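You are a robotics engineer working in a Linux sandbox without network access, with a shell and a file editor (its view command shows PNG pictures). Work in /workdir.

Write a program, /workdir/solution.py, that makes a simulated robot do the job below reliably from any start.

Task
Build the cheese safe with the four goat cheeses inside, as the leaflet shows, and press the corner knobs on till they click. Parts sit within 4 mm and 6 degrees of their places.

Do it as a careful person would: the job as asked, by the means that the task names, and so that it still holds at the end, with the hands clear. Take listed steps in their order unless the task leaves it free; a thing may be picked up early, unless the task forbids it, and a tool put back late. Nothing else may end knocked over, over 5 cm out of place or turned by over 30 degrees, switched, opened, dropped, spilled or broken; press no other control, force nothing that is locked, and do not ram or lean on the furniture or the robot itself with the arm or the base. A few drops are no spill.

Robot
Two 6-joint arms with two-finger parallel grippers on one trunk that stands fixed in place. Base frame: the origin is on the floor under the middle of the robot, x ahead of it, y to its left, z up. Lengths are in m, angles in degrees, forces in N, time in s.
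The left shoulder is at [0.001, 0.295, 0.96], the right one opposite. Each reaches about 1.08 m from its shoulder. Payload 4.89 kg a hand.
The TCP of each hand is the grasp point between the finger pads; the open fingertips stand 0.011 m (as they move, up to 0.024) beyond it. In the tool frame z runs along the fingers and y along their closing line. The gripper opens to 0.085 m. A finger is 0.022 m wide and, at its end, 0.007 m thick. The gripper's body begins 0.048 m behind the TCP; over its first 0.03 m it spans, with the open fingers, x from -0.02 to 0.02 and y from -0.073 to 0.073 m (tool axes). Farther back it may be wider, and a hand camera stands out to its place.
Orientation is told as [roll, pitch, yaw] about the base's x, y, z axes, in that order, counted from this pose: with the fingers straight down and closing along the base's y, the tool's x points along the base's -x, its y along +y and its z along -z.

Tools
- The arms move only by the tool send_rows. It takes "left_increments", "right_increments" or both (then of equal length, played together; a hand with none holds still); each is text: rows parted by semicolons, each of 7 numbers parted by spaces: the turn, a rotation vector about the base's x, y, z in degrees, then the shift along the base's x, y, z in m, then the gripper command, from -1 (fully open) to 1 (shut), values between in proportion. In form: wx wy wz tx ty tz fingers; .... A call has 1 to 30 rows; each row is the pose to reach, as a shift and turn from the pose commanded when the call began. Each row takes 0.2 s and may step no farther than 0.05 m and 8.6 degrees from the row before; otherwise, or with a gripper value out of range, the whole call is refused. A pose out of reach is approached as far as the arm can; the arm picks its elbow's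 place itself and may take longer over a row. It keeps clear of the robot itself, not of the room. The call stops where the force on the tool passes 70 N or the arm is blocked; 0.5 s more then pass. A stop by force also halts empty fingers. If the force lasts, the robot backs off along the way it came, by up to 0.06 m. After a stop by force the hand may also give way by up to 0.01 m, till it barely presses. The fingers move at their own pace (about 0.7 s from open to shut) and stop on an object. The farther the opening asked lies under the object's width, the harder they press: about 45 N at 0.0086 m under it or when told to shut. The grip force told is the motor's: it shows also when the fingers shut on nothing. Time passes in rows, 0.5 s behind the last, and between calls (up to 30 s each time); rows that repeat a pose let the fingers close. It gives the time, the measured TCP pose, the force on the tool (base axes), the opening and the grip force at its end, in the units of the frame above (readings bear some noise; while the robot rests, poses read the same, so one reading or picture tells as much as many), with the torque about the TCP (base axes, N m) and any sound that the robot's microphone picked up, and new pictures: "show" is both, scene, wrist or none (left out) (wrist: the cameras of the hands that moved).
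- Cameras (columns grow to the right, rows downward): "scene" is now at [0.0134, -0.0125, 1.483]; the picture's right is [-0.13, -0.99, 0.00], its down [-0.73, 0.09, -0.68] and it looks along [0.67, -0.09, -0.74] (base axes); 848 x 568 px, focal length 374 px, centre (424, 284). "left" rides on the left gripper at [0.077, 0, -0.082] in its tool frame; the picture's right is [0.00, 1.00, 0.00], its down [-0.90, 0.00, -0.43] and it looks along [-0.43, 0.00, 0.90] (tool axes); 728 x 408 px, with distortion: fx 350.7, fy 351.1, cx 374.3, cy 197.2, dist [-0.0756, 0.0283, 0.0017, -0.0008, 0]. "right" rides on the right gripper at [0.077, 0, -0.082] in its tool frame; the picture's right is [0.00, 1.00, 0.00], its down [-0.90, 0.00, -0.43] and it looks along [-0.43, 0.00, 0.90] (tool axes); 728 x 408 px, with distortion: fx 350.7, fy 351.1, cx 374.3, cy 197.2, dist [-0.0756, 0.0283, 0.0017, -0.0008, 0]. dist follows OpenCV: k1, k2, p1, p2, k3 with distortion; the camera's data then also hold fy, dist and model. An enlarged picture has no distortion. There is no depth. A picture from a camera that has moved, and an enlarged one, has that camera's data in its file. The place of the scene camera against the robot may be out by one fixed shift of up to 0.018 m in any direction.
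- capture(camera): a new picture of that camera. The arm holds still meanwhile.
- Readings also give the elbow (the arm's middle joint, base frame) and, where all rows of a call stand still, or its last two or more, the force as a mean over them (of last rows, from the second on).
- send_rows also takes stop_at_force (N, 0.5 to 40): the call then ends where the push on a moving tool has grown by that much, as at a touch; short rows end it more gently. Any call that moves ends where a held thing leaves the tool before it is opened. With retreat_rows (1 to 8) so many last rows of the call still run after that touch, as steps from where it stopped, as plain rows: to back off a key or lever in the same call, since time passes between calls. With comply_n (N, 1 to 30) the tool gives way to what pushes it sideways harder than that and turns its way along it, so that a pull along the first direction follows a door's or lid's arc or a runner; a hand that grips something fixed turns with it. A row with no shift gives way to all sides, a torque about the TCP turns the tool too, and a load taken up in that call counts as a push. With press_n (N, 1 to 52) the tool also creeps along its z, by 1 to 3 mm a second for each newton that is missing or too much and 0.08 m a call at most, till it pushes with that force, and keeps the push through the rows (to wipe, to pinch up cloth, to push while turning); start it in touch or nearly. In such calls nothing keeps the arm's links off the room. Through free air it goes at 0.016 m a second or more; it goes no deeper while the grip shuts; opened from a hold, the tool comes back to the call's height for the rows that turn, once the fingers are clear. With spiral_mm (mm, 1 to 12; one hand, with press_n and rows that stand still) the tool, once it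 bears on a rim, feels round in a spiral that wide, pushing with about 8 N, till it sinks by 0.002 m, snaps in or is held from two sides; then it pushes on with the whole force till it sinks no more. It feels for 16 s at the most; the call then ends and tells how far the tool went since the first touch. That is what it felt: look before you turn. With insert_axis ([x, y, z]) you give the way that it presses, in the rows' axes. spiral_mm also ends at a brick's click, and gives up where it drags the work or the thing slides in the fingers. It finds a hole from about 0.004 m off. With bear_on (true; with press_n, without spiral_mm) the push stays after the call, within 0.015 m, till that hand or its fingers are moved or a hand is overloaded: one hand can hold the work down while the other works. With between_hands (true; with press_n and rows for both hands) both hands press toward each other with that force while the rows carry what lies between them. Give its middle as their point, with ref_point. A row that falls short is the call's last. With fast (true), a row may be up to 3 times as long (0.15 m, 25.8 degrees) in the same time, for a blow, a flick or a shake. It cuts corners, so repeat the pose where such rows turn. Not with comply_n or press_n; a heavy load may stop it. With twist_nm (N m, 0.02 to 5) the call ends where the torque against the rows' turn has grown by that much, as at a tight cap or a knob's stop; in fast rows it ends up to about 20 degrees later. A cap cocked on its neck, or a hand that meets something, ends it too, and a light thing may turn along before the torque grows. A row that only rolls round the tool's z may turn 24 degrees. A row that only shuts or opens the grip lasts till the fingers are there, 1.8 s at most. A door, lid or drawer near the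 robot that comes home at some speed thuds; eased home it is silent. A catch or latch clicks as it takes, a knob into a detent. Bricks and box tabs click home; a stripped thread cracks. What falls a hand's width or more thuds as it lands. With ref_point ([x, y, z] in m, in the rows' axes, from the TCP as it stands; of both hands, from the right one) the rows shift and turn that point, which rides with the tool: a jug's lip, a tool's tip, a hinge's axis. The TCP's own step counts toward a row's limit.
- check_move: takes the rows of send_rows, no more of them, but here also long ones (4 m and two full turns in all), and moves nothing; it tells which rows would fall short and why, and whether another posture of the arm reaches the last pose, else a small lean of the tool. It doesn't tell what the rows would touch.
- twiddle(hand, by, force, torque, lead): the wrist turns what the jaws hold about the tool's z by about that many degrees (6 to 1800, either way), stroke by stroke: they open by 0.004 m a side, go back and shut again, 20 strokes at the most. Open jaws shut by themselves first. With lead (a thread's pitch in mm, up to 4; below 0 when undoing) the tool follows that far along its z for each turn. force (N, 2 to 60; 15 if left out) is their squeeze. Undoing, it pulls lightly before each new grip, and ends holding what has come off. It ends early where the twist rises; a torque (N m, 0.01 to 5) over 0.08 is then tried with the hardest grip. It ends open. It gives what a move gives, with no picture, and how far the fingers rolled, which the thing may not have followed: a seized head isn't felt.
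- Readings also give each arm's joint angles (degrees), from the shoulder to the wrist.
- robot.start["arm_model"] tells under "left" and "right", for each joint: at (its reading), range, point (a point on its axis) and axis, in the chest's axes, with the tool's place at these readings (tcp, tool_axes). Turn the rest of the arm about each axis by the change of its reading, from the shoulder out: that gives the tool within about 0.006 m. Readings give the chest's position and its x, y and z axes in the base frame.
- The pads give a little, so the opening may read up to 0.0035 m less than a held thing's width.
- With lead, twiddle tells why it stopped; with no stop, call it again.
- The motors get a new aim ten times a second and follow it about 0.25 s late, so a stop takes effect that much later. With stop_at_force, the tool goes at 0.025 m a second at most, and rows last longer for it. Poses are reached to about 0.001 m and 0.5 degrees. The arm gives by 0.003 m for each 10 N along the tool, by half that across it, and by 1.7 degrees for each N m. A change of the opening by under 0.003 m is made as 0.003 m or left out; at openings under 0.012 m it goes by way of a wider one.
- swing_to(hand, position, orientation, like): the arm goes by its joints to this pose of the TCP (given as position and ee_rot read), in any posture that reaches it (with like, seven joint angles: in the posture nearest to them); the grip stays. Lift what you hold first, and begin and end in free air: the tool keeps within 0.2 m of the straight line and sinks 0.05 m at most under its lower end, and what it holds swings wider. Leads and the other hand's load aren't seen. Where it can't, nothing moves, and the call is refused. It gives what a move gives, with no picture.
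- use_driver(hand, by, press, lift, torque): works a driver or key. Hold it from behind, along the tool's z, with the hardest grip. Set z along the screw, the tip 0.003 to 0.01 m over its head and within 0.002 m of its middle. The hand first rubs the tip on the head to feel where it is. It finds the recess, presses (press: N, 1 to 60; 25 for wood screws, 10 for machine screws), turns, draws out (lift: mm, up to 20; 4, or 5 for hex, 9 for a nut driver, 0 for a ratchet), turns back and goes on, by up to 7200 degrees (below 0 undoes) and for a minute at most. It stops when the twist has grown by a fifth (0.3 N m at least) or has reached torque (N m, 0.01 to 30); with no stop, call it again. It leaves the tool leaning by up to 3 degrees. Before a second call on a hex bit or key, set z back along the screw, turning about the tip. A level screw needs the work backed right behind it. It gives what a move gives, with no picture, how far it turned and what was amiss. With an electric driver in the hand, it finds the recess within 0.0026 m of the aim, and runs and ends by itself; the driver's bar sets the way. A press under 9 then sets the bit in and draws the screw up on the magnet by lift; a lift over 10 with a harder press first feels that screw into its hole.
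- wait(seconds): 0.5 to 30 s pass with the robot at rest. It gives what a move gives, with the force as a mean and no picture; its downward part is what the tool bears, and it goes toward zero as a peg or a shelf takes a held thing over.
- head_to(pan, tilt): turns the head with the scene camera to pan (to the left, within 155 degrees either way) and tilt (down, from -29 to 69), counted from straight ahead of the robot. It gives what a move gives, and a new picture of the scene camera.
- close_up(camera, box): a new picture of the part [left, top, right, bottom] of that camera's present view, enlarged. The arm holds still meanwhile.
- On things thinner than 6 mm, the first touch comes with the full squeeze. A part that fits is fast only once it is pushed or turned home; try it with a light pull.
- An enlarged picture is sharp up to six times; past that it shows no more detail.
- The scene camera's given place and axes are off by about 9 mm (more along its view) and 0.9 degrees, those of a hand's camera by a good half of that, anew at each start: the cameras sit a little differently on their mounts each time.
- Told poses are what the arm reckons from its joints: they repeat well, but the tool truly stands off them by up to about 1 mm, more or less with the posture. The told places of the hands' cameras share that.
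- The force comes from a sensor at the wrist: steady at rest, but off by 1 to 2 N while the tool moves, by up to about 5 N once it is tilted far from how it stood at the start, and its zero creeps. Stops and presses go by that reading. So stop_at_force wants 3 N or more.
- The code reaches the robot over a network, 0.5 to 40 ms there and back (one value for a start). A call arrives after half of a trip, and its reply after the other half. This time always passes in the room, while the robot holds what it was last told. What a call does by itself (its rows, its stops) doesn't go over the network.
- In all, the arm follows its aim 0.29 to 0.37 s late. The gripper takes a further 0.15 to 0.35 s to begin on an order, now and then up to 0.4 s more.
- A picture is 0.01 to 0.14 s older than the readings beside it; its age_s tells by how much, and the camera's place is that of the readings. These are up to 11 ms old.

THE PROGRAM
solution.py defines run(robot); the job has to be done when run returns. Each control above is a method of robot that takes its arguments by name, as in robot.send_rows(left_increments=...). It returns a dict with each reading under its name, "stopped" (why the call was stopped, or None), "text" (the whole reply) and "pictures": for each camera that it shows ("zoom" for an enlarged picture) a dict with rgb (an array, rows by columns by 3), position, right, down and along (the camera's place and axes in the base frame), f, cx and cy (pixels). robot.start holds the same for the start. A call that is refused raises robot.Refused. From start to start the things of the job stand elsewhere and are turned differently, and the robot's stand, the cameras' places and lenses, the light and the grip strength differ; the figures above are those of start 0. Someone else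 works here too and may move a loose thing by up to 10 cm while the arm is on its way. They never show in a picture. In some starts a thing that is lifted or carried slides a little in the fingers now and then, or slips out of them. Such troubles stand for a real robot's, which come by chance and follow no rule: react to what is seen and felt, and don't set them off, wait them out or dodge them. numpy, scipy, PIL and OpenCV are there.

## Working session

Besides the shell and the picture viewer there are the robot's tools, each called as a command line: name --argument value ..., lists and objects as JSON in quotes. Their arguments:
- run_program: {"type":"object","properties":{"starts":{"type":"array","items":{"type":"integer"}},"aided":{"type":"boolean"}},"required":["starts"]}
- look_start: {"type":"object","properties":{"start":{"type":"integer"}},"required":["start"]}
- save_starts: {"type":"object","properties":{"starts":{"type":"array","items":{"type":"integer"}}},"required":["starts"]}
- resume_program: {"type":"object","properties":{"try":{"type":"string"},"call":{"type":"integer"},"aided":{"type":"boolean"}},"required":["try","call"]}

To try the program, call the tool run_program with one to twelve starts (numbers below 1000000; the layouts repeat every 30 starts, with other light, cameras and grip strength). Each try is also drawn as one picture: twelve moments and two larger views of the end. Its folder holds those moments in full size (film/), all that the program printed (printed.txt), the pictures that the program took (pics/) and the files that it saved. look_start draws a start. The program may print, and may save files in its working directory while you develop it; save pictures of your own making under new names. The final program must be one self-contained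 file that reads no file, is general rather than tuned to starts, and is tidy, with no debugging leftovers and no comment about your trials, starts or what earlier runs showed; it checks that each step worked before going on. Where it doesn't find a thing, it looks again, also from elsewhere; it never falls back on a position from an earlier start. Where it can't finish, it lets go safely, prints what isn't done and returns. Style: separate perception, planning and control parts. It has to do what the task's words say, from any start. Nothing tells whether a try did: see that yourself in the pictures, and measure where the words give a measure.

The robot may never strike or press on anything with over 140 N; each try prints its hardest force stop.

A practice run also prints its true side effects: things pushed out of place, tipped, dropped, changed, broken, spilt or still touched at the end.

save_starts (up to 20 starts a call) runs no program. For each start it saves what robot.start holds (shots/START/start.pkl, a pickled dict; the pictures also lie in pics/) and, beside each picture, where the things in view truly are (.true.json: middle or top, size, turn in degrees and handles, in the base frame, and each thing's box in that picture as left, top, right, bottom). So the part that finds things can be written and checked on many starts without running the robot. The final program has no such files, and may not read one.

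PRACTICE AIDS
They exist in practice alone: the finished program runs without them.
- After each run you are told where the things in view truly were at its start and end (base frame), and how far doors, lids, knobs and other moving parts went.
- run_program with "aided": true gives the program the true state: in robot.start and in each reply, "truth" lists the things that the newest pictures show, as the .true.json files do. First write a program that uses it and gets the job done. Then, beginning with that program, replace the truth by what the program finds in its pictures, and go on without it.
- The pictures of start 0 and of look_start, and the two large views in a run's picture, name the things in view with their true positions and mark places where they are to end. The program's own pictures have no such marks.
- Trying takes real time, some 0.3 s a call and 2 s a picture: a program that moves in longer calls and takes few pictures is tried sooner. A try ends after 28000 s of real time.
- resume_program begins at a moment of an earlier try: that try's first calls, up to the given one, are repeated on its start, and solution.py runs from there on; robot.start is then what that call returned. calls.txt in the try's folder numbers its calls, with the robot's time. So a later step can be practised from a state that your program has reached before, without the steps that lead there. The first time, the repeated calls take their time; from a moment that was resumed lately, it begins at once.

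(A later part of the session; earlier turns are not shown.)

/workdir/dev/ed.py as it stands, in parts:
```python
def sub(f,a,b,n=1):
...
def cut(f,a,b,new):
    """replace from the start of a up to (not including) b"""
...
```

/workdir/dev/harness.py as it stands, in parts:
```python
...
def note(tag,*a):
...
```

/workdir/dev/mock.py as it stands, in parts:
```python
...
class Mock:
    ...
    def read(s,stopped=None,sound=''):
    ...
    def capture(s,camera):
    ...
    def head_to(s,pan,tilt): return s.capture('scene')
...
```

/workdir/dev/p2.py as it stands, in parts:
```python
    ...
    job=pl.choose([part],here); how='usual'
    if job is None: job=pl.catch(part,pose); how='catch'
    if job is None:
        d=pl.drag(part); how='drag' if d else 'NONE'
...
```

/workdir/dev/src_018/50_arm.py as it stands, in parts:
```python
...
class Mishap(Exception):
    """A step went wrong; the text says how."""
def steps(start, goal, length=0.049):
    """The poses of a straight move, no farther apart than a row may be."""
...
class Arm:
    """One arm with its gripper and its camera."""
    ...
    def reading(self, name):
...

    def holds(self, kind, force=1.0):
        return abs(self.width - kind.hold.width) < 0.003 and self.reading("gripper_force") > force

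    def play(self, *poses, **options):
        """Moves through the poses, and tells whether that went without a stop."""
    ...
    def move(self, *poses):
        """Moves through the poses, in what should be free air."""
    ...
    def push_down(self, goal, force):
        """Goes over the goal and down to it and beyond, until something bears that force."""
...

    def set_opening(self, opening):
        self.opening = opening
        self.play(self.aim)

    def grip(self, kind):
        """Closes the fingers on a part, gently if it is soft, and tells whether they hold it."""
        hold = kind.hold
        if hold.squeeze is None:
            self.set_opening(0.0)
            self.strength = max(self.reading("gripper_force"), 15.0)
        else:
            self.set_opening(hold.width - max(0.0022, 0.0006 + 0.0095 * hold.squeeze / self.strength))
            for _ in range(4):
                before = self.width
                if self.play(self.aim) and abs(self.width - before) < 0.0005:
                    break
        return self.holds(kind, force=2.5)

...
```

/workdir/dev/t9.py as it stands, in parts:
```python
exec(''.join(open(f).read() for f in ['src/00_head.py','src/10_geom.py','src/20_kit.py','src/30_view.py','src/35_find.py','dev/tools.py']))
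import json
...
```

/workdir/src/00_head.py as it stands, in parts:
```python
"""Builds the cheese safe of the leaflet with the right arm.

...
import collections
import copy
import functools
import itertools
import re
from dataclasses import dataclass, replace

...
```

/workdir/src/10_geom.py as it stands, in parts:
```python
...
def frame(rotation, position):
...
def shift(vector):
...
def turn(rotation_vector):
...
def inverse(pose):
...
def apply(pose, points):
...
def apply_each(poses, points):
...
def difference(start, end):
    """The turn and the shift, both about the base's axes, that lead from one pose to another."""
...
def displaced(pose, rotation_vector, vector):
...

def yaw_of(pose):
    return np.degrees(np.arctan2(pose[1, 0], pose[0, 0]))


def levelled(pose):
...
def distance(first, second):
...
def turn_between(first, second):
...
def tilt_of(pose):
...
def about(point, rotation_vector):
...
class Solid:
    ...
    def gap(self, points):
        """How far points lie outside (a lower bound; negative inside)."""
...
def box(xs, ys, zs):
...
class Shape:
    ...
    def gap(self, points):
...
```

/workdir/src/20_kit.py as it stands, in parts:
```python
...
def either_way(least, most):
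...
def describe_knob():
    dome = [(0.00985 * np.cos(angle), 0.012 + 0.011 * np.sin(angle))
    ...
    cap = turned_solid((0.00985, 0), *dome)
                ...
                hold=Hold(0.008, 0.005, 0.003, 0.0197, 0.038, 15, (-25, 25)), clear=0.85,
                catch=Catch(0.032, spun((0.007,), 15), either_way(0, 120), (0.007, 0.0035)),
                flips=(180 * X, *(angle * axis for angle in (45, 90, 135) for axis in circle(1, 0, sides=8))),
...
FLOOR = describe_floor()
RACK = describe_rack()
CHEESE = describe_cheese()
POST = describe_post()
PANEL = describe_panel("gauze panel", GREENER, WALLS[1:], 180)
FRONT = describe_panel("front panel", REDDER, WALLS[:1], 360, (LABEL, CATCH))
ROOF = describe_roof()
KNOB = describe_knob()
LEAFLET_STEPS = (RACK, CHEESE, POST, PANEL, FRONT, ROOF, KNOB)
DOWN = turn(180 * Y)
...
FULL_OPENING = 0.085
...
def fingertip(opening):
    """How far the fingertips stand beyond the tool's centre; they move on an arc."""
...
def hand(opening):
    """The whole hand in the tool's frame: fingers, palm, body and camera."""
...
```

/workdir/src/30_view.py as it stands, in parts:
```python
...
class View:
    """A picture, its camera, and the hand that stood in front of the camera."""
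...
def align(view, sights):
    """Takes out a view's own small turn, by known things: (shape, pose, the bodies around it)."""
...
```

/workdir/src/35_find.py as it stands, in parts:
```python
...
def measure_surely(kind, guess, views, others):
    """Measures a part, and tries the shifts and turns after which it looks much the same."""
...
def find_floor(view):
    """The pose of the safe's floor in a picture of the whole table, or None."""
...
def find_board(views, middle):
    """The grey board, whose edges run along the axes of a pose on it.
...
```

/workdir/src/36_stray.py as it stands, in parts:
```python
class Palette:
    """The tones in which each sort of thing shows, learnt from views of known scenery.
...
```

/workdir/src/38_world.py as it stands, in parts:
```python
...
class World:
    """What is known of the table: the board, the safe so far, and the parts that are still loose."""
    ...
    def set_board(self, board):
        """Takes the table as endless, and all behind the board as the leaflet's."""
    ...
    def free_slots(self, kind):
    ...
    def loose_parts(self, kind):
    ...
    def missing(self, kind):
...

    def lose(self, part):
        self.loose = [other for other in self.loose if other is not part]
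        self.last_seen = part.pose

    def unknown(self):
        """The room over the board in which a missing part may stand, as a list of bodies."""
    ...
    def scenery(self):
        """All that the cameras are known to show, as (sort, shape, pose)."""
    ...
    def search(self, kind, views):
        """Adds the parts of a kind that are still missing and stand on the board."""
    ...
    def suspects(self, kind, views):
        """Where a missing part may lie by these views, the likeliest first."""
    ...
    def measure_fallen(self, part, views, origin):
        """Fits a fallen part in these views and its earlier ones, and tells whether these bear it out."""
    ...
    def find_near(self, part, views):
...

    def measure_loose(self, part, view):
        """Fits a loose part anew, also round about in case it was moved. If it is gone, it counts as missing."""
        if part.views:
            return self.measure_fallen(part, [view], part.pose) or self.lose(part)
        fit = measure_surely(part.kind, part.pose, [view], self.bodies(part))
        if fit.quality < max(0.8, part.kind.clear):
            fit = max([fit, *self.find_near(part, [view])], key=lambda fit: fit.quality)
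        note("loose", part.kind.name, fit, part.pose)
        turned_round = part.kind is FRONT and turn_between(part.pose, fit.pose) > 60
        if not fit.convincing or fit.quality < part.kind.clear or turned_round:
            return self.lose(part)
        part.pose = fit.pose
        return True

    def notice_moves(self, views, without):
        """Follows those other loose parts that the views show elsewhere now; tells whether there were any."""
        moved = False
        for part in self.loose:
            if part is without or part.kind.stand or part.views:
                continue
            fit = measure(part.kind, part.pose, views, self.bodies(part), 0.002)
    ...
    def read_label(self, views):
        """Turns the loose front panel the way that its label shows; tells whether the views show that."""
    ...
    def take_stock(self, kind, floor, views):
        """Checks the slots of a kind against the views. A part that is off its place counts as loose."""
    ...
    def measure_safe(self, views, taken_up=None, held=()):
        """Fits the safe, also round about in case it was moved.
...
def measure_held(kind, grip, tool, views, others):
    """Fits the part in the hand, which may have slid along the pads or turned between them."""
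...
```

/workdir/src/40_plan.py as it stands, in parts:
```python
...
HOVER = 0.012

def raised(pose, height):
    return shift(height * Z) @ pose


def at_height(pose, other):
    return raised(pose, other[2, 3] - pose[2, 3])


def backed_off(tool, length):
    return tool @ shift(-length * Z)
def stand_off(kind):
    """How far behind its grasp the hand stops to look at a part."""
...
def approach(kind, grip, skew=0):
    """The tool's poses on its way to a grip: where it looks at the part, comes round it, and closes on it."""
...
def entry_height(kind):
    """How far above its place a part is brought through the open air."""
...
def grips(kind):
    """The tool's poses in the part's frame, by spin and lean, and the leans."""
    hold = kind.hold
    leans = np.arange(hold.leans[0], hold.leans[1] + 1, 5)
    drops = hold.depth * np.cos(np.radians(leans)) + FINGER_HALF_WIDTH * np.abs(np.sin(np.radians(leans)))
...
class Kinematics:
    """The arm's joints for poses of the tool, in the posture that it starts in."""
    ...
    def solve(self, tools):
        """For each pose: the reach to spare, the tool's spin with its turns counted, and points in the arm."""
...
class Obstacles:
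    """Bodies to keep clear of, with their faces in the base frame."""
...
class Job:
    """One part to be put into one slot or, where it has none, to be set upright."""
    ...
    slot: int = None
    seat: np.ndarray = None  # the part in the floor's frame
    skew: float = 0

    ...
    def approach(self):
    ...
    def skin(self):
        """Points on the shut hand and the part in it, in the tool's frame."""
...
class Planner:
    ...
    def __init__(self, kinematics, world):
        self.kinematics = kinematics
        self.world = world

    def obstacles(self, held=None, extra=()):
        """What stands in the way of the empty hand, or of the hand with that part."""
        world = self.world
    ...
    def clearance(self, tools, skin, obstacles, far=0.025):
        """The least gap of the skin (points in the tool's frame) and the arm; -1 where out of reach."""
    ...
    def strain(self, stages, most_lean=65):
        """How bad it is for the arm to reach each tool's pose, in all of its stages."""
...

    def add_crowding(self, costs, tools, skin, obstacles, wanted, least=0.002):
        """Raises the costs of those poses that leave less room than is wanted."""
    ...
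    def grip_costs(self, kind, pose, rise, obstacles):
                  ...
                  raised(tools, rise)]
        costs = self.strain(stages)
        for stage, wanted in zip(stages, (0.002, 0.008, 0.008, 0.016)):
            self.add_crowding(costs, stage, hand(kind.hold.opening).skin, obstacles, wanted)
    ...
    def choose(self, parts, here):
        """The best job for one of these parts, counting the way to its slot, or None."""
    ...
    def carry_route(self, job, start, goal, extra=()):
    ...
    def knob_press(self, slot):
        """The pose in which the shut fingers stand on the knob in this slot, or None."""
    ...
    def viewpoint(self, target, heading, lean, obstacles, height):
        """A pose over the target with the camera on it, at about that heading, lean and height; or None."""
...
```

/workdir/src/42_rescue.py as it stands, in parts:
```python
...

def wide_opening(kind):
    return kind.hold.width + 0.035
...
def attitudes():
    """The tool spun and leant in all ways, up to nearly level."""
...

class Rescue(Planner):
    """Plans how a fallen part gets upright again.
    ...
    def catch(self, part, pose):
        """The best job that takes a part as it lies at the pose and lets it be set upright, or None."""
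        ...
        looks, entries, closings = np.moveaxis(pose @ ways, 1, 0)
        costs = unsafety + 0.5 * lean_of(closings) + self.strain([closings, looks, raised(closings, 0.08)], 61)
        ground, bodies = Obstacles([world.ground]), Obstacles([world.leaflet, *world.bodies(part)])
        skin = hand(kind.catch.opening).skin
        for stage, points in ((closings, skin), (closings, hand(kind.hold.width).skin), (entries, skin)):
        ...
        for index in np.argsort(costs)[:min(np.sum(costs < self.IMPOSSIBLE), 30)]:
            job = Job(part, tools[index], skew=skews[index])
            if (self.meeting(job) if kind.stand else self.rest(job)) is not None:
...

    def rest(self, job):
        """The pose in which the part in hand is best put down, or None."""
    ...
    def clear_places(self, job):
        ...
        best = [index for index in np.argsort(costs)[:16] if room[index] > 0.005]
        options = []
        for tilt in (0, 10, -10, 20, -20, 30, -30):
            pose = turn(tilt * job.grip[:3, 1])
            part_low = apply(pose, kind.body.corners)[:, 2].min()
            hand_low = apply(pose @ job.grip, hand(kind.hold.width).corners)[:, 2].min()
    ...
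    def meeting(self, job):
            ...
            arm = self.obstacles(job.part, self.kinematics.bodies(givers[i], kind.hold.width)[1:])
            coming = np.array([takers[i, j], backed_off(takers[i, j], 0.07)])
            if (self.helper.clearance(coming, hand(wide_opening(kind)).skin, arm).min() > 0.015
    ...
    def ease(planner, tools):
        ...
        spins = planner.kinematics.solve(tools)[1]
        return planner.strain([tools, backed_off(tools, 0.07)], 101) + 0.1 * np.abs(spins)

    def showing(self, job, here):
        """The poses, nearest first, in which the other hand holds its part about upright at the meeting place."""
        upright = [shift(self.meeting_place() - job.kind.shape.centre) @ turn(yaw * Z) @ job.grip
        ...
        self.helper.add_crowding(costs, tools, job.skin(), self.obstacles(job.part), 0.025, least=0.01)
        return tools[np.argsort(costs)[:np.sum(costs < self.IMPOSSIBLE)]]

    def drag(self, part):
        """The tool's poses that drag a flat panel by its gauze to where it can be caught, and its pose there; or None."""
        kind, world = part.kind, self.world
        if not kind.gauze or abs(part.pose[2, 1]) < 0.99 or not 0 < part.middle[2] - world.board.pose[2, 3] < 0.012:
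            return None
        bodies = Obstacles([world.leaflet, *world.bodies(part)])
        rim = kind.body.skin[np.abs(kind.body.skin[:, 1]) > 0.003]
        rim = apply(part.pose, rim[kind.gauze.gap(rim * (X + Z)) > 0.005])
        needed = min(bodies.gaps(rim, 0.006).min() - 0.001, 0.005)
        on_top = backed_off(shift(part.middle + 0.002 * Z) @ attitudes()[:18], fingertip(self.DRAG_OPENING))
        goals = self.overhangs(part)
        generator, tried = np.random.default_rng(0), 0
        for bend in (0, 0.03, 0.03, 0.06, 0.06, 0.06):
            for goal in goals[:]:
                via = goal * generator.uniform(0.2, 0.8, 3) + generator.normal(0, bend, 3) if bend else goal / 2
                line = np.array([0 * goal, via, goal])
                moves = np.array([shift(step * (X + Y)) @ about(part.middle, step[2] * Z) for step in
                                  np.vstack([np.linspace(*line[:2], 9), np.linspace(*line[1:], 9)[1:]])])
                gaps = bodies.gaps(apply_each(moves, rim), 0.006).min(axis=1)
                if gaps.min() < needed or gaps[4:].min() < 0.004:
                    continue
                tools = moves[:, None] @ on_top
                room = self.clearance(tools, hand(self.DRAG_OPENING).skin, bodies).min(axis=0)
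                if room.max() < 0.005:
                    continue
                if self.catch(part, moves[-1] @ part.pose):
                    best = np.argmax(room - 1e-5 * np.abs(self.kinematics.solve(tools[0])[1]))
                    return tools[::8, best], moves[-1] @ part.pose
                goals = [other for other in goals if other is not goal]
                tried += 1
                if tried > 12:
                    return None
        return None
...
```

View /workdir/view/a.png

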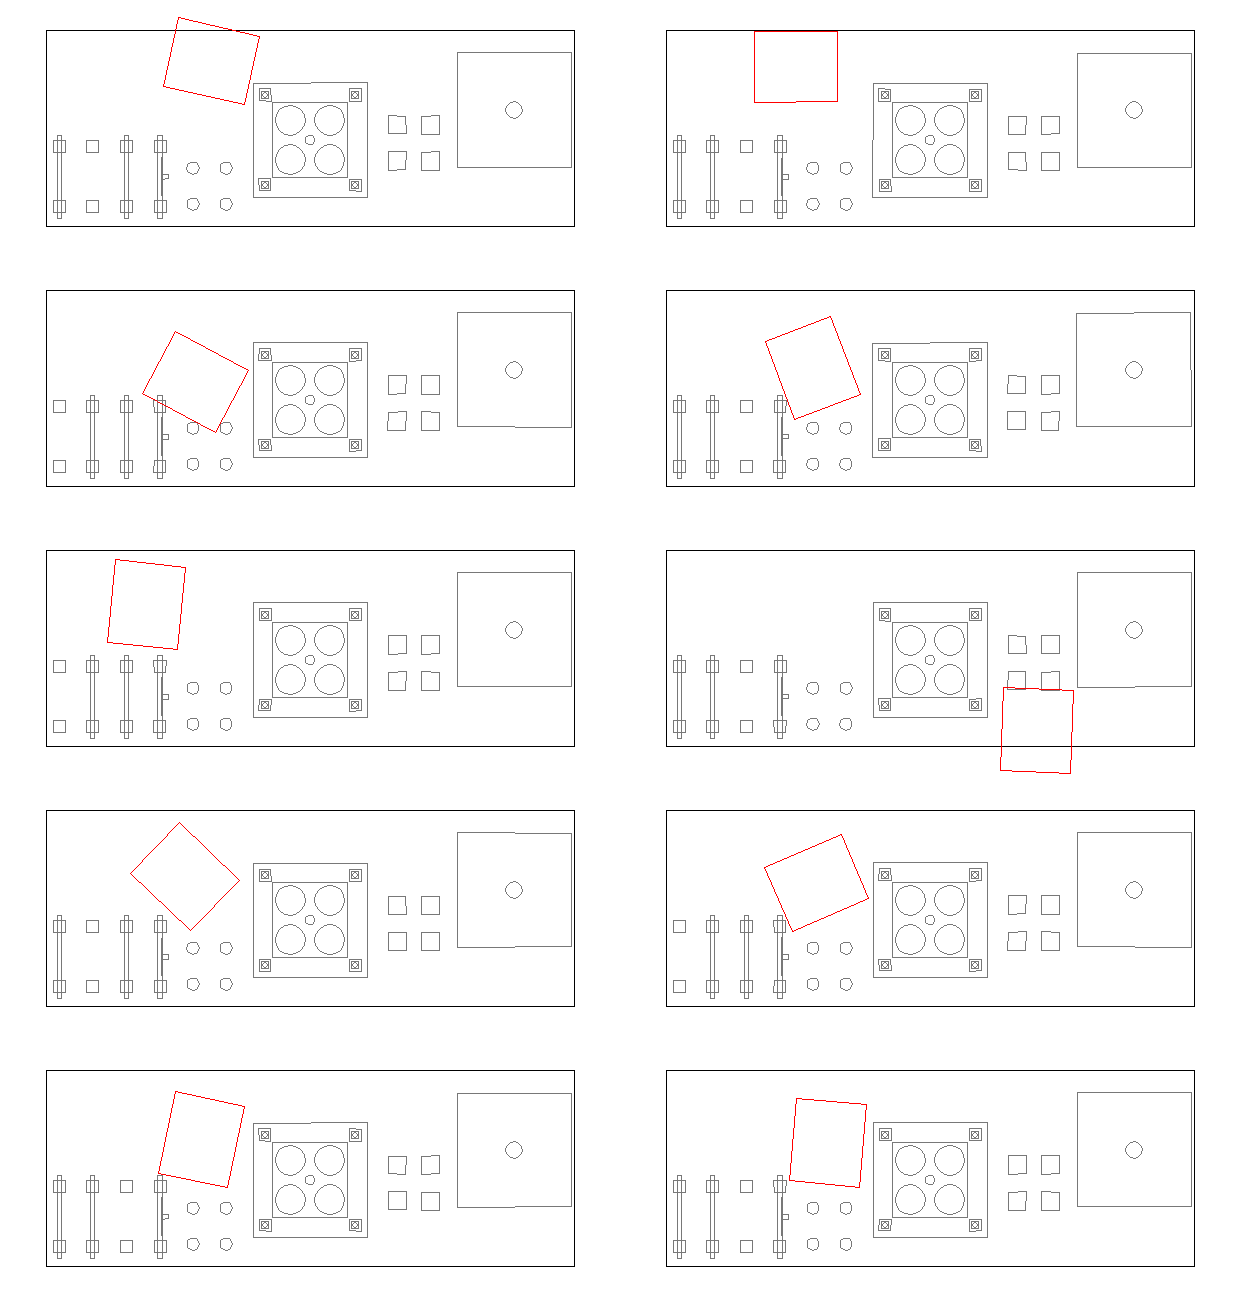

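```bash
cd /workdir; cat dev/ed.py; cat > /tmp/e.py <<'E'
exec(open('/workdir/dev/ed.py').read())
f='/workdir/src/42_rescue.py'
s=open(f).read()
i=s.index('    def drag(self, part):')
s=s[:i]+'''    def drag(self, part):
        """The tool's poses that drag a flat panel to where it can be caught, and its pose there; or None."""
        kind, board = part.kind, self.world.board
        if not kind.gauze or abs(part.pose[2, 1]) < 0.99 or not 0 < part.middle[2] - board.pose[2, 3] < 0.012:
            return None
        bodies = Obstacles([self.world.leaflet, *self.world.bodies(part)])
        middle = apply(inverse(board.pose), part.middle)
        xs, ys = (np.arange(round(100 * (low - at)), round(100 * (high - at))) / 100
                  for (low, high), at in zip((board.xs, board.ys), middle))
        angles = np.arange(-90, 91, 7.5)
        moves = np.tile([about(part.middle, angle * Z) for angle in angles], (len(xs), len(ys), 1, 1, 1))
        moves[..., :3, 3] += xs[:, None, None, None] * board.pose[:3, 0] + ys[:, None, None] * board.pose[:3, 1]
        rim = kind.body.skin[(kind.body.skin[:, 1] > 0.003) & (kind.gauze.gap(kind.body.skin * (X + Z)) > 0.005)]
        gaps = bodies.gaps(apply_each(moves @ part.pose, rim), 0.01).min(axis=-1)
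        corners = apply_each(inverse(board.pose) @ moves @ part.pose, kind.body.corners)
        overhangs = box(board.xs, board.ys, (-1, 1)).gap(corners).max(axis=-1)
        start = tuple(np.abs(values).argmin() for values in (xs, ys, angles))
        tolls = 1e5 * (0.01 - gaps) ** 2 + self.IMPOSSIBLE * (gaps < min(gaps[start] - 0.002, 0.001))
        lengths = flood(start, tolls + 1000 * np.maximum(overhangs - 0.03, 0))
        askew = (angles + yaw_of(inverse(board.pose) @ part.pose) + 45) % 90 - 45
        goals = np.argwhere((np.abs(overhangs - 0.027) < 0.005) & (np.abs(askew) <= 3.75) & (lengths < self.IMPOSSIBLE))
        on_top = backed_off(shift(part.middle + 0.002 * Z) @ attitudes()[:18], fingertip(self.DRAG_OPENING))
        for goal in sorted(map(tuple, goals), key=lambda goal: lengths[goal])[:60:2]:
            tools = moves[downhill(lengths, goal)][::-1, None] @ on_top
            room = self.clearance(tools, hand(self.DRAG_OPENING).skin, bodies).min(axis=0)
            if room.max() > 0.005 and self.catch(part, moves[goal] @ part.pose):
                best = np.argmax(room - 1e-5 * np.abs(self.kinematics.solve(tools[0])[1]))
                return tools[:, best], moves[goal] @ part.pose
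        return None


'''
s=s.replace('''class Rescue(Planner):''','''NEIGHBOURS = np.array(list(itertools.product((-1, 0, 1), repeat=3)))


def flood(start, tolls):
    """For each cell of a grid, the length of the shortest way from the start, with the tolls on it."""
    lengths = np.full(tolls.shape, 1e9)
    lengths[start] = 0
    strides = np.linalg.norm(NEIGHBOURS, axis=1).reshape(3, 3, 3)
    for _ in range(max(tolls.shape)):
        lengths = np.minimum(lengths, ndimage.grey_erosion(lengths, structure=-strides) + tolls)
    return lengths


def downhill(lengths, cell):
    """The indices of the cells on the way from this one back to the start of the flood."""
    cells = [cell]
    while lengths[tuple(cells[-1])] > 0:
        around = (cells[-1] + NEIGHBOURS).clip(0, np.subtract(lengths.shape, 1))
        around = around[lengths[tuple(around.T)] < lengths[tuple(cells[-1])]]
        cells.append(around[np.argmin(lengths[tuple(around.T)] + np.linalg.norm(around - cells[-1], axis=1))])
    return tuple(np.transpose(cells))


class Rescue(Planner):''')
s=s.replace('''    def rest(self, job):''','''    def removal(self, part):
        """A job that takes a knob like a ball, to put it down in the open as it lies; or None."""
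        ball = shift(part.middle - part.kind.shape.centre)
        job = self.catch(part, ball) if part.kind is KNOB else None
        return job and replace(job, grip=inverse(part.pose) @ ball @ job.grip, seat=inverse(ball) @ part.pose)

    def rest(self, job):''')
s=s.replace("job = Job(part, tools[index], skew=skews[index])","job = Job(part, tools[index], skew=skews[index])")
s=s.replace('''        options = []
        for tilt in (0, 10, -10, 20, -20, 30, -30):
            pose = turn(tilt * job.grip[:3, 1])
''','''        options, lying = [], job.seat if job.slot is None and job.seat is not None else np.eye(4)
        for tilt in (0, 10, -10, 20, -20, 30, -30):
            pose = turn(tilt * (lying @ job.grip)[:3, 1]) @ lying
''')
open(f,'w').write(s)
sub('/workdir/dev/p2.py',"    if job is None:\n        d=","    if job is None: job=pl.removal(part); how='removal'\n    if job is None:\n        d=")
E
python /tmp/e.py; export OMP_NUM_THREADS=1 OPENBLAS_NUM_THREADS=1; (timeout 500 python dev/p2.py gauz 1 10 > /tmp/g.txt 2>&1 &) ; timeout 500 python dev/p2.py knob 1 14; sleep 40; cat /tmp/g.txt
```

```text
def sub(f,a,b,n=1):
    f='/workdir/src/'+f if '/' not in f else f
    s=open(f).read(); assert s.count(a)>=1,(f,a); assert n==0 or s.count(a)==n,(f,a,s.count(a)); open(f,'w').write(s.replace(a,b))
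def cut(f,a,b,new):
    """replace from the start of a up to (not including) b"""
    f='/workdir/src/'+f if '/' not in f else f
    s=open(f).read(); assert s.count(a)==1,(f,a,s.count(a)); i=s.index(a); j=s.index(b,i+1) if b else len(s); open(f,'w').write(s[:i]+new+s[j:])
14 [-0.111 -0.127] catch lean 30 skew 0 grip tilt 60 lift 0.012 rest [-0.17    0.066   0.0083] tilt 10 lean 50 route 14 t 2.5
1 [ 0.125 -0.107] catch lean 15 skew 0 grip tilt 90 lift 0.012 rest [ 0.31   -0.054   0.0052] tilt 30 lean 60 route 19 t 1.0
27 [-0.186  0.086] catch lean 15 skew 0 grip tilt 75 lift 0.012 rest [-0.2     0.096   0.0067] tilt 30 lean 45 route 11 t 0.6
10 [-0.083 -0.125] NONE  t 0.3
17 [-0.11  -0.021] NONE  t 0.3
6 [-0.047 -0.117] NONE  t 0.3
20 [-0.126 -0.084] NONE  t 0.3
23 [0.114 0.056] NONE  t 0.3
5 [-0.12  -0.016] NONE  t 0.3
21 [-0.142 -0.017] NONE  t 0.3
14 [-0.087 -0.123] NONE  t 0.3
2 [-0.131  0.02 ] NONE  t 0.3
20 [-0.278 -0.076] catch lean 30 skew 0 grip tilt 60 lift 0.012 rest [-0.26    0.096   0.0083] tilt 10 lean 50 route 13 t 1.2
26 [-0.167  0.027] catch lean 30 skew 0 grip tilt 60 lift 0.012 rest [-0.17    0.066   0.0083] tilt 10 lean 50 route 16 t 1.1
14 [-0.164  0.131] NONE  t 3.9
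19 [-0.223  0.122] drag [-0.3931  0.1123] lean 55 skew -35 grip tilt 90 lift 0.082 route 19 meet [41.544  0.02  60.    90.   ] left 16 show 34 4 retake True view [True, True] t 1.8
1 [-0.191  0.03 ] NONE  t 2.3
10 [-0.195  0.053] drag [-0.4054  0.1034] lean 55 skew -35 grip tilt 0 lift 0.068 route 12 meet [ 4.599  0.02   0.    75.   ] left 14 show 18 1 retake True view [True, True] t 2.3
28 [-0.272  0.092] drag [-0.4025  0.092 ] lean 55 skew -35 grip tilt 0 lift 0.068 route 12 meet [ 4.645  0.02   0.    75.   ] left 14 show 15 1 retake True view [True, True] t 1.4
15 [ 0.178 -0.117] catch lean 55 skew -35 grip tilt 90 lift 0.082 route 15 meet [41.385  0.02  60.    90.   ] left 18 show 34 4 retake True view [True, True] t 1.2
0 [-0.208  0.072] drag [-0.3984  0.0924] lean 55 skew -35 grip tilt 90 lift 0.082 route 19 meet [41.475  0.02  60.    90.   ] left 16 show 34 4 retake True view [True, True] t 1.7
1 [-0.189  0.062] drag [-0.3986  0.0818] lean 55 skew -35 grip tilt 90 lift 0.082 route 20 meet [41.508  0.02  60.    90.   ] left 16 show 34 4 retake True view [True, True] t 2.1
23 [-0.181  0.067] drag [-0.4009  0.0969] lean 55 skew -35 grip tilt 180 lift 0.068 route 8 meet [30.703  0.02  20.    72.771] left 14 show 12 17 retake True view [True, True] t 1.9
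28 [-0.17   0.062] drag [-0.4103  0.0922] lean 55 skew -35 grip tilt 180 lift 0.068 route 8 meet [30.675  0.02  20.    72.771] left 13 show 12 17 retake True view [True, True] t 2.1
```

```bash
cd /workdir; cat > /tmp/e.py <<'E'
exec(open('/workdir/dev/ed.py').read())
sub('42_rescue.py',"ball = shift(part.middle - part.kind.shape.centre)","ball = shift(part.middle) @ inverse(KNOB.catch.places[0])")
sub('20_kit.py',"either_way(0, 120), (0.007, 0.0035))","either_way(0, 120), (0.007, 0.0035, 0.002))")
E
python /tmp/e.py; export OMP_NUM_THREADS=1 OPENBLAS_NUM_THREADS=1; (timeout 500 python dev/p2.py chee 1 10 > /tmp/g.txt 2>&1 &) ; timeout 500 python dev/p2.py knob 1 14; sleep 5; cat /tmp/g.txt
```

```text
14 [-0.111 -0.127] catch lean 30 skew 0 grip tilt 60 lift 0.012 rest [-0.17    0.066   0.0083] tilt 10 lean 50 route 14 t 2.7
1 [ 0.125 -0.107] catch lean 45 skew 0 grip tilt 45 lift 0.012 rest [ 0.31   -0.054   0.0022] tilt 0 lean 45 route 19 t 2.1
27 [-0.186  0.086] catch lean 15 skew 0 grip tilt 75 lift 0.012 rest [-0.2     0.096   0.0067] tilt 30 lean 45 route 11 t 0.6
10 [-0.083 -0.125] removal lean 15 skew 0 grip tilt 91 lift 0.012 rest [-0.177   0.0451  0.01  ] tilt 90 lean 15 route 9 t 1.7
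17 [-0.11  -0.021] removal lean 15 skew 0 grip tilt 94 lift 0.040 rest [-0.1654  0.0255  0.01  ] tilt 90 lean 15 route 6 t 0.9
6 [-0.047 -0.117] removal lean 15 skew 0 grip tilt 103 lift 0.036 rest [-0.1713  0.0246  0.01  ] tilt 90 lean 15 route 10 t 2.2
20 [-0.126 -0.084] removal lean 15 skew 0 grip tilt 99 lift 0.032 rest [-0.1811  0.0388  0.01  ] tilt 90 lean 15 route 6 t 1.9
23 [0.114 0.056] NONE  t 0.4
5 [-0.12  -0.016] removal lean 15 skew 0 grip tilt 103 lift 0.012 rest [-0.1813  0.0342  0.01  ] tilt 90 lean 15 route 7 t 1.1
21 [-0.142 -0.017] removal lean 30 skew 0 grip tilt 89 lift 0.026 rest [-0.1623  0.0275  0.01  ] tilt 90 lean 30 route 16 t 1.2
14 [-0.087 -0.123] removal lean 15 skew 0 grip tilt 95 lift 0.012 rest [-0.1664  0.0251  0.01  ] tilt 90 lean 15 route 7 t 2.1
2 [-0.131  0.02 ] removal lean 15 skew 0 grip tilt 95 lift 0.012 rest [-0.1641  0.0261  0.01  ] tilt 90 lean 15 route 12 t 1.2
20 [-0.278 -0.076] catch lean 30 skew 0 grip tilt 60 lift 0.012 rest [-0.26    0.096   0.0083] tilt 10 lean 50 route 13 t 1.1
26 [-0.167  0.027] catch lean 30 skew 0 grip tilt 60 lift 0.012 rest [-0.17    0.066   0.0083] tilt 10 lean 50 route 16 t 1.1
14 [ 0.158 -0.068] NONE  t 0.6
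10 [ 0.306 -0.116] usual  t 4.5
12 [ 0.126 -0.076] catch lean 41 skew 0 grip tilt 60 lift 0.028 rest [-0.26   0.096  0.   ] tilt 0 lean 60 route 15 t 2.0
16 [0.143 0.093] NONE  t 0.3
24 [ 0.116 -0.126] usual  t 1.3
11 [ 0.093 -0.115] usual  t 0.9
14 [-0.088 -0.123] catch lean 30 skew 0 grip tilt 60 lift 0.012 rest [-0.32    0.096   0.0093] tilt 10 lean 50 route 18 t 2.0
9 [ 0.242 -0.088] catch lean 15 skew 0 grip tilt 90 lift 0.012 rest [-0.26    0.096   0.0124] tilt 30 lean 60 route 17 t 2.1
20 [ 0.196 -0.005] NONE  t 0.3
10 [-0.134  0.016] catch lean 30 skew 0 grip tilt 60 lift 0.012 rest [-0.32    0.096   0.0093] tilt 10 lean 50 route 25 t 2.0
```

```bash
cd /workdir; cat > src/60_build.py <<'E'

class Scout:
    """Takes the right hand's camera over the board, and keeps the world up to date by what it shows."""

    HEIGHT = 0.3
    # Places along the board, with the camera's heading and lean, from which it is overlooked.
    STATIONS = ((0.03, 30, 10), (0.4, 45, 20), (0.28, 60, 10), (0.12, 135, 0), (-0.15, 165, 0), (-0.31, 105, 0),
                (-0.3, 45, 10))
    MORE_STATIONS = ((-0.1, 20, 10), (0.2, 10, 10), (0, 90, 0), (-0.4, 90, 0))
    SEARCH_ORDER = (ROOF, RACK, CHEESE, FRONT, PANEL, POST, KNOB)

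    def __init__(self, robot):
        self.robot = robot
        self.arm = Arm(robot, "right")
        self.world = self.planner = None

    def find_work(self):
        """The board, roughly, from the head's camera."""
        for direction in (None, (0, 45), (-30, 45), (30, 45)):
            reply = (self.robot.capture(camera="scene") if direction is None
                     else self.robot.head_to(pan=direction[0], tilt=direction[1]))
            view = View(reply["pictures"]["scene"])
            floor = find_floor(view)
            if floor is not None:
                return find_board([view], floor)
        raise Mishap("the safe's floor wasn't found")

    def travel(self, goal, opening, obstacles=None):
        skin = hand(max(opening, self.arm.opening)).skin
        route = self.planner.route(self.arm.aim, goal, skin, obstacles or self.planner.obstacles())
        if route is None:
            raise Mishap("there is no free way for the hand")
        self.arm.opening = opening
        self.arm.move(*route.rows)

    def look_at(self, target, heading, lean, height=HEIGHT):
        """A view of the target, from above whatever is missing and may stand there."""
        planner, obstacles = self.planner, self.planner.obstacles(extra=self.world.unknown())
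        for height in (height, self.HEIGHT):
            goal = planner.viewpoint(target, yaw_of(self.world.board.pose) + heading, lean, obstacles, height)
            if goal is not None:
                above = planner.clearance(self.arm.aim[None], hand(FULL_OPENING).skin, obstacles)[0] > 0
                self.travel(goal, FULL_OPENING, obstacles if above else None)
                return self.arm.look()
        raise Mishap("the board can't be overlooked")

    def overlook(self, along, heading, lean):
        return self.look_at(apply(self.world.board.pose, along * X), heading, lean)

    def calibrate(self, views):
        """Measures the safe's floor, and by it the true place of the hand's camera."""
        for view in views:
            floor = find_floor(view)
            if floor is not None:
                fit = calibrate(FLOOR.shape, floor, views)
                self.arm.mount = views[0].mount
                note("mount", self.arm.mount, fit)
                if fit.convincing:
                    return levelled(fit.pose)
        raise Mishap("the safe's floor couldn't be measured from near by")

    def survey(self):
        """Finds the board, the safe's floor and all the parts, and learns their colours."""
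        self.world = world = World(self.find_work())
        self.planner = Rescue(Kinematics(self.robot.start, "right"), Kinematics(self.robot.start, "left"), world)
        views = [self.overlook(*station) for station in self.STATIONS]
        world.set_board(find_board(views, self.calibrate(views)))
        for station in (*self.MORE_STATIONS, None):
            for kind in self.SEARCH_ORDER:
                if kind in (ROOF, POST):
                    world.align(views)
                world.search(kind, views)
            if world.read_label(views) and not world.unknown() or station is None:
                break
            views.append(self.overlook(*station))
        world.palette = Palette(views, world.scenery())
        note("surveyed", world)

    def look_for(self, kind):
        """Looks for the missing parts of a kind: first where one was last seen, then all over the board."""
        world, origin = self.world, self.world.last_seen
        along = apply(inverse(world.board.pose), origin[:3, 3])[0]
        stations = sorted(self.STATIONS + self.MORE_STATIONS, key=lambda station: abs(station[0] - along))
        stations = [(along, heading, 10) for heading in (160, 90, 20)] + stations
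        views = []
        for first in range(0, len(stations), 3):
            views += [self.overlook(*station) for station in stations[first:first + 3]]
            world.align(views[first:])
            for part in world.suspects(kind, views):
                world.loose.append(part)
                if not self.inspect(part, origin):
                    world.loose.remove(part)
                elif not world.missing(kind):
                    return

    def inspect(self, part, origin):
        """Measures a part that may lie any way up from two sides; tells whether it is there."""
        height = 0.1 + 1.2 * part.kind.shape.radius
        views = [self.look_at(part.middle, heading, 15, height) for heading in (10, 110)]
        return self.world.measure_fallen(part, views, origin)

    def review(self, kind):
        """Looks from above at where the safe stands, and at which parts of this kind are in it."""
        for heading in (60, 120, 15):
            along = apply(inverse(self.world.board.pose), self.world.floor[:3, 3])[0]
            views = [self.overlook(along, heading, 0)]
            fit = self.world.measure_safe(views)
            if fit.convincing:
                self.world.take_stock(kind, fit.pose, views)
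                return
        raise Mishap("the safe isn't to be found")


class Builder(Scout):
    """Carries out the leaflet's steps, and checks each."""

    PARKED = shift((0.35, 0.55, 1.2)) @ DOWN
    # For each new look at a part that hasn't gone in: where around its place it is tried.
    PROBES = (((0, 0),), ((0, 0), (1.5, 0), (-1.5, 0), (0, 1.5), (0, -1.5)),
              ((0, 0), (1.7, 1.7), (-1.7, -1.7), (1.7, -1.7), (-1.7, 1.7), (3, 0), (-3, 0), (0, 3), (0, -3)),
              ((0, 0),))
    PATIENCE = 3  # how often the same mishap may recur with one kind of part

    def __init__(self, robot):
        super().__init__(robot)
        self.helper = Arm(robot, "left")
        self.job = None     # the job whose part is in the right hand
        self.offer = None   # the job whose part is in the left hand
        self.dropped = False  # whether a part has fallen since the cheeses were last seen in their places

    def build(self):
        self.helper.move(self.PARKED)
        self.survey()
        for kind in LEAFLET_STEPS:
            self.fill(kind)
        self.review(KNOB)
        self.fill(KNOB)
        self.secure_knobs()

    def unfinished(self):
        """The parts that aren't in their places, in words."""
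        counts = [(kind, len(self.world.free_slots(kind) if self.world else kind.slots)) for kind in LEAFLET_STEPS]
        return ", ".join(f"{count} x {kind.name}" for kind, count in counts if count)

    def fill(self, kind):
        """Puts in all the parts of one kind."""
        mishaps = collections.Counter()
        while self.world.free_slots(kind):
            note("checkpoint", self)
            try:
                self.place(self.pick(kind))
            except Mishap as mishap:
                mishaps[str(mishap)] += 1
                if mishaps[str(mishap)] > self.PATIENCE:
                    raise
                print(f"Trying again: {mishap}.")
                note("mishap", str(mishap))
                with contextlib.suppress(Mishap):
                    self.let_go()
                    self.review(kind)
            else:
                if self.dropped and kind in (POST, PANEL, FRONT):
                    self.tidy_cheeses()

    def tidy_cheeses(self):
        """Puts back those cheeses that a falling part has knocked off their places."""
        self.dropped = False
        try:
            self.review(CHEESE)
            self.fill(CHEESE)
        except Mishap as mishap:
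            print(f"Going on although {mishap}.")
            self.let_go()

    def give_up(self):
        """Frees both hands, and takes them away from the work."""
        with contextlib.suppress(Mishap):
            self.let_go()
        with contextlib.suppress(Mishap):
            if self.world:
                self.overlook(*self.STATIONS[0])
            if self.offer:
                self.helper.sink()
                self.dismiss_helper(self.offer)

    # ---- Taking a part ----

    def pick(self, kind):
        """Takes a loose part of this kind so that it can be put in, and returns that job."""
        for _ in range(12):
            job = self.next_job(kind)
            if job and self.sight(job) and self.grasp(job):
                if self.offer:
                    self.dismiss_helper(self.offer)
                if job.slot is not None:
                    return job
                if kind.stand:
                    self.hand_over(job)
                else:
                    self.set_down(job)
        raise Mishap(f"no {kind.name} could be taken")

    def next_job(self, kind):
        """What to take next: the part in the other hand, else a fallen one, else one that stands; or None as yet."""
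        world, planner = self.world, self.planner
        if self.offer:
            self.present(self.offer)
            return planner.choose([self.offer.part], self.arm.aim)
        if world.missing(kind):
            self.look_for(kind)
        fallen = [part for part in world.loose_parts(kind) if part.views]
        for part in fallen:
            job = planner.choose([part], self.arm.aim) or planner.catch(part, part.pose) or planner.removal(part)
            if job or self.drag(part):
                return job
        job = planner.choose([part for part in world.loose_parts(kind) if not part.views], self.arm.aim)
        if job is None:
            reason = "can't be reached" if world.loose_parts(kind) else "isn't to be found"
            for part in fallen:
                world.lose(part)
            raise Mishap(f"a {kind.name} {reason}")
        return job

    def sight(self, job):
        """Goes before the part and measures it from there; tells whether all is as the job was planned for."""
        look, _, expected = job.approach()
        self.travel(look, job.opening)
        view = self.arm.look()
        found = self.world.measure_loose(job.part, view)
        closing = job.approach()[2]
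        as_planned = distance(expected, closing) < 0.006 and turn_between(expected, closing) < 8
        return not self.world.notice_moves([view], job.part) and found and as_planned

    def grasp(self, job):
        """Goes down round the part and closes the fingers; tells whether they hold it."""
        arm, (look, entry, closing) = self.arm, job.approach()
        arm.play(backed_off(look, -0.02), entry, closing, stop_at_force=4)
        if distance(arm.pose, closing) < 0.003 and arm.grip(job):
            rotation, vector = difference(np.eye(4), inverse(closing) @ arm.pose)
            job.grip = job.grip @ displaced(np.eye(4), rotation * Y, vector * (X + Z))
            self.job = job
            return True
        note("missed", job, closing)
        self.planner.misses.append(closing)
        arm.opening = job.opening
        arm.move(arm.aim, shift((entry - closing)[:3, 3]) @ arm.aim, look)
        if job.part.views:
            self.world.lose(job.part)
        else:
            self.world.measure_loose(job.part, arm.look())
        return False

    def release(self, job, goal=None):
        """Opens the fingers and draws the hand back along them."""
        self.job = None
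        self.arm.open_and_leave(job.opening, backed_off(self.arm.aim, stand_off(job.kind)) if goal is None else goal)

    def let_go(self):
        """Frees the right hand; a part that it still holds is set down."""
        arm, job = self.arm, self.job
        if job and arm.holds(job):
            with contextlib.suppress(Mishap):
                self.set_down(job)
        if self.job is None:
            return
        self.job, self.dropped = None, True
        self.world.lose(job.part, under=arm.pose @ inverse(job.grip))
        if arm.holds(job):
            arm.sink()
            self.release(job)

    # ---- Setting a fallen part upright ----

    def set_down(self, job):
        """Puts the part in hand down where it can be taken anew."""
        arm, part, pose = self.arm, job.part, self.planner.rest(job)
        if pose is None:
            raise Mishap(f"there is no place for the {job.kind.name}")
        lift = self.planner.lift(part, pose)
        self.carry(job, raised(pose @ job.grip, lift))
        if job.kind.stand:
            self.check_grip(job, arm.look())
            self.lower(job, pose @ job.grip, lift - HOVER, self.PROBES[1])
        else:
            arm.push_down(pose @ job.grip, 3)
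        if tilt_of(pose) > 45:
            self.world.lose(part, under=pose)
        elif part.views:
            part.pose, part.views = at_height(levelled(pose), self.world.board.pose), ()
        self.release(job)

    def drag(self, part):
        """Drags a flat panel out over the edge of the board, if there is a way; tells whether it tried."""
        arm, plan = self.arm, self.planner.drag(part)
        if plan is None:
            return False
        tools, goal = plan
        self.travel(raised(tools[0], 0.04), self.planner.DRAG_OPENING)
        arm.move(raised(tools[0], HOVER))
        arm.push_down(tools[0], 4)
        arm.play(*(at_height(tool, arm.aim) for tool in tools[1:]), press_n=5)
        arm.move(raised(arm.aim, 0.04))
        part.pose, part.views = goal, ()
        if not self.inspect(part, goal):
            self.world.lose(part)
        return True

    def hand_over(self, job):
        """Gives the part in the right hand to the left one."""
        arm, helper, part, meeting = self.arm, self.helper, job.part, self.planner.meeting(job)
        if meeting is None:
            raise Mishap(f"the {job.kind.name} can't be handed over")
        pose, offer = meeting[0], Job(part, meeting[1])
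        self.carry(job, pose @ job.grip)
        self.check_grip(job, arm.look())
        part.pose = arm.pose @ inverse(job.grip)
        self.move_helper(backed_off(part.pose @ offer.grip, TAKING_WAY), wide_opening(job.kind))
        if not (helper.play(part.pose @ offer.grip, stop_at_force=4) and helper.grip(offer)):
            self.dismiss_helper(offer)
            raise Mishap(f"the other hand didn't get hold of the {job.kind.name}")
        self.offer = offer
        self.world.helper = self.planner.helper.kinematics.bodies(helper.pose, job.kind.hold.width)
        self.release(job)

    def present(self, offer):
        """Has the left hand hold its part upright for the right one, and measures the part there."""
        helper, world, part = self.helper, self.world, offer.part
        world.lose(part)
        world.loose.append(part)
        self.overlook(*self.STATIONS[0])
        route = self.planner.showing(offer, helper.aim, self.arm_bodies())
        if route is None:
            raise Mishap(f"the {part.kind.name} can't be held upright")
        helper.play(*route.rows)
        part.pose, part.views = helper.pose @ inverse(offer.grip), ()
        if not helper.holds(offer):
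            world.lose(part, under=part.pose)
            self.dismiss_helper(offer)
            raise Mishap(f"the {part.kind.name} has slipped out of the fingers")
        world.helper = self.planner.helper.kinematics.bodies(helper.pose, part.kind.hold.width)
        if self.inspect(part, part.pose):
            offer.grip = inverse(part.pose) @ helper.pose
        part.pose = helper.pose @ inverse(offer.grip)

    def arm_bodies(self):
        return self.planner.kinematics.bodies(self.arm.pose, round(self.arm.width, 3))

    def move_helper(self, goal, opening):
        self.world.helper = []
        obstacles = self.planner.obstacles(extra=self.arm_bodies())
        route = self.planner.helper.route(self.helper.aim, goal, hand(opening).skin, obstacles)
        if route is None:
            raise Mishap("there is no free way for the other hand")
        self.helper.opening = opening
        self.helper.move(*route.rows)

    def dismiss_helper(self, offer):
        """Opens the left hand and parks it."""
        self.offer = None
        self.helper.open_and_leave(wide_opening(offer.kind), backed_off(self.helper.aim, TAKING_WAY))
        self.move_helper(self.PARKED, self.helper.opening)

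    # ---- Putting a part in ----

    def place(self, job):
        """Carries the part in hand to its slot, puts it in, and checks that it sits there."""
        arm, world, kind = self.arm, self.world, job.kind
        self.carry(job, job.hover(world.floor))
        arm.sounds["snap"], finish = 0, self.click_on if kind is KNOB else self.press_home
        for probes in self.PROBES:
            seated = self.line_up(job)
            if self.lower(job, seated, kind.travel, probes if kind.travel else probes[:1]) and finish(job, seated):
                break
            arm.move(*steps(arm.aim, raised(seated, entry_height(kind)), 0.01), job.hover(world.floor))
        else:
            raise Mishap(f"the {kind.name} doesn't go in")
        world.lose(job.part)
        world.built.append((kind, job.slot))
        self.release(job)
        views = [arm.look()]
        fit = world.measure_safe(views)
        world.take_stock(kind, fit.pose if fit.convincing else world.floor, views)
        if (kind, job.slot) not in world.built:
            raise Mishap(f"the {kind.name} didn't stay in its place")

    def carry(self, job, goal):
        """Lifts the part clear of what it stands in, and takes it to the goal."""
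        arm = self.arm
        for _ in range(3):
            lifted = raised(arm.aim, self.planner.lift(job.part, arm.aim @ inverse(job.grip)))
            route = self.planner.carry_route(job, lifted, goal)
            if route is None:
                raise Mishap(f"there is no free way for the {job.kind.name}")
            if arm.play(*steps(arm.aim, lifted, 0.008), lifted, *route.rows, goal):
                return
            self.check_grip(job, arm.look())
        raise Mishap(f"the arm was {arm.readings['stopped']}")

    def check_grip(self, job, view):
        """Makes sure that the part is still in the hand, and measures how it sits there."""
        if not self.arm.holds(job):
            raise Mishap(f"the {job.kind.name} has slipped out of the fingers")
        tool = self.arm.pose
        fit = measure_held(job.kind, job.grip, tool, [view], self.world.bodies(job.part))
        note("held", job, fit, tool, self.world)
        if fit.convincing:
            job.grip = inverse(fit.pose) @ tool

    def line_up(self, job):
        """Holds the part over its place by what the camera shows of both. Returns the tool's pose at the seat."""
        arm, world = self.arm, self.world
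        for _ in range(4):
            view = arm.look()
            self.check_grip(job, view)
            safe = world.measure_safe([view], job.part, [(job.kind.body, arm.pose @ inverse(job.grip))])
            note("safe", safe, job, arm.pose)
            if safe.quality < 0.5:
                raise Mishap("the safe isn't where it was")
            hover = job.hover(safe.pose)
            rotation, vector = difference(arm.pose, hover)
            if np.linalg.norm(vector) < 0.005 and np.linalg.norm(rotation) < 2:
                break
            self.carry(job, hover)
        return safe.pose @ job.seat @ job.grip

    def lower(self, job, seated, travel, probes):
        """Lowers the part at each probe (mm aside) in turn; tells whether it got past the rim of its place."""
        arm, kind = self.arm, job.kind
        if np.linalg.norm((arm.aim - seated)[:2, 3]) > 0.01:
            arm.move(at_height(seated, arm.aim))
        for probe in probes:
            gap = arm.push_down(shift(self.world.floor[:3, :2] @ probe / 1000) @ seated, kind.force)
            note("gap", kind.name, probe, gap)
            if not arm.holds(job):
                raise Mishap(f"the {kind.name} has slipped out of the fingers")
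            if gap < max(travel - 0.004, 0.0025):
                return True
            arm.move(raised(arm.aim, 0.006))
        return False

    def press_home(self, job, seated):
        """Presses the part on where it stands proud, and tells whether it is at its seat."""
        arm, kind = self.arm, job.kind
        gap = arm.pose[2, 3] - seated[2, 3]
        if kind.travel and gap > 0.0015:
            gap = arm.push_down(at_height(arm.aim, seated), kind.press)
            note("pressed", kind.name, gap)
        return gap < 0.0025

    def click_on(self, job, seated):
        """Makes a knob click. Where the fingers slid on it first, their shut tips press it on."""
        arm = self.arm
        if arm.sounds["snap"]:
            return True
        if arm.pose[2, 3] - seated[2, 3] > 0.0035:
            return False
        top = apply(self.world.floor @ job.seat, KNOB.height * Z)
        on_top = backed_off(frame(arm.aim[:3, :3], top), fingertip(0.0))
        self.world.lose(job.part, under=on_top)
        self.release(job, raised(on_top, HOVER))
        arm.set_opening(0.0)
        self.press_knob(on_top)
        return True

    def press_knob(self, on_top):
        gap = self.arm.push_down(on_top, KNOB.press)
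        note("pressed from above", gap, self.arm.sounds)
        if not self.arm.sounds["snap"] and gap > 0.002:
            self.arm.move(backed_off(self.arm.aim, 0.03))
            raise Mishap("a knob doesn't click")

    def secure_knobs(self):
        """Presses those knobs again that may not be home: all of them if one was heard to come loose."""
        for slot in range(len(KNOB.slots)) if self.arm.sounds["pop"] else self.world.proud:
            on_top = self.planner.knob_press(slot)
            if on_top is None:
                raise Mishap("a knob can't be pressed")
            self.travel(raised(on_top, 2 * HOVER), 0.0)
            self.arm.sounds["snap"] = 0
            self.press_knob(on_top)
            self.arm.move(raised(on_top, 4 * HOVER))


def run(robot):
    builder = Builder(robot)
    try:
        builder.build()
    except Mishap as mishap:
        print(f"Stopped because {mishap}.")
        builder.give_up()
    else:
        if not builder.unfinished():
            print("The cheese safe is built.")
    if builder.unfinished():
        print(f"Not in place: {builder.unfinished()}.")
E
cat > /tmp/e.py <<'E'
exec(open('/workdir/dev/ed.py').read())
sub('00_head.py',"import copy\n","import contextlib\nimport copy\n")
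sub('00_head.py',"dataclass, replace","dataclass, field, replace")
sub('00_head.py',"with the right arm.","with the right arm; the left one helps to set fallen parts upright.")
# world
sub('38_world.py','''    def lose(self, part):
        self.loose = [other for other in self.loose if other is not part]
        self.last_seen = part.pose
''','''    def lose(self, part, under=None):
        """Counts a part as missing, since it was at its place or fell from under a pose."""
        self.loose = [other for other in self.loose if other is not part]
        self.last_seen = part.pose if under is None else at_height(under, self.board.pose)
''')
cut('38_world.py','    def measure_loose(','    def notice_moves','''    def measure_loose(self, part, view):
        """Fits a loose part anew and tells whether it is there. If it isn't, it counts as missing."""
        found = self.measure_fallen(part, [view], part.pose) if part.views else self.measure_standing(part, view)
        if not found:
            self.lose(part)
        return found

    def measure_standing(self, part, view):
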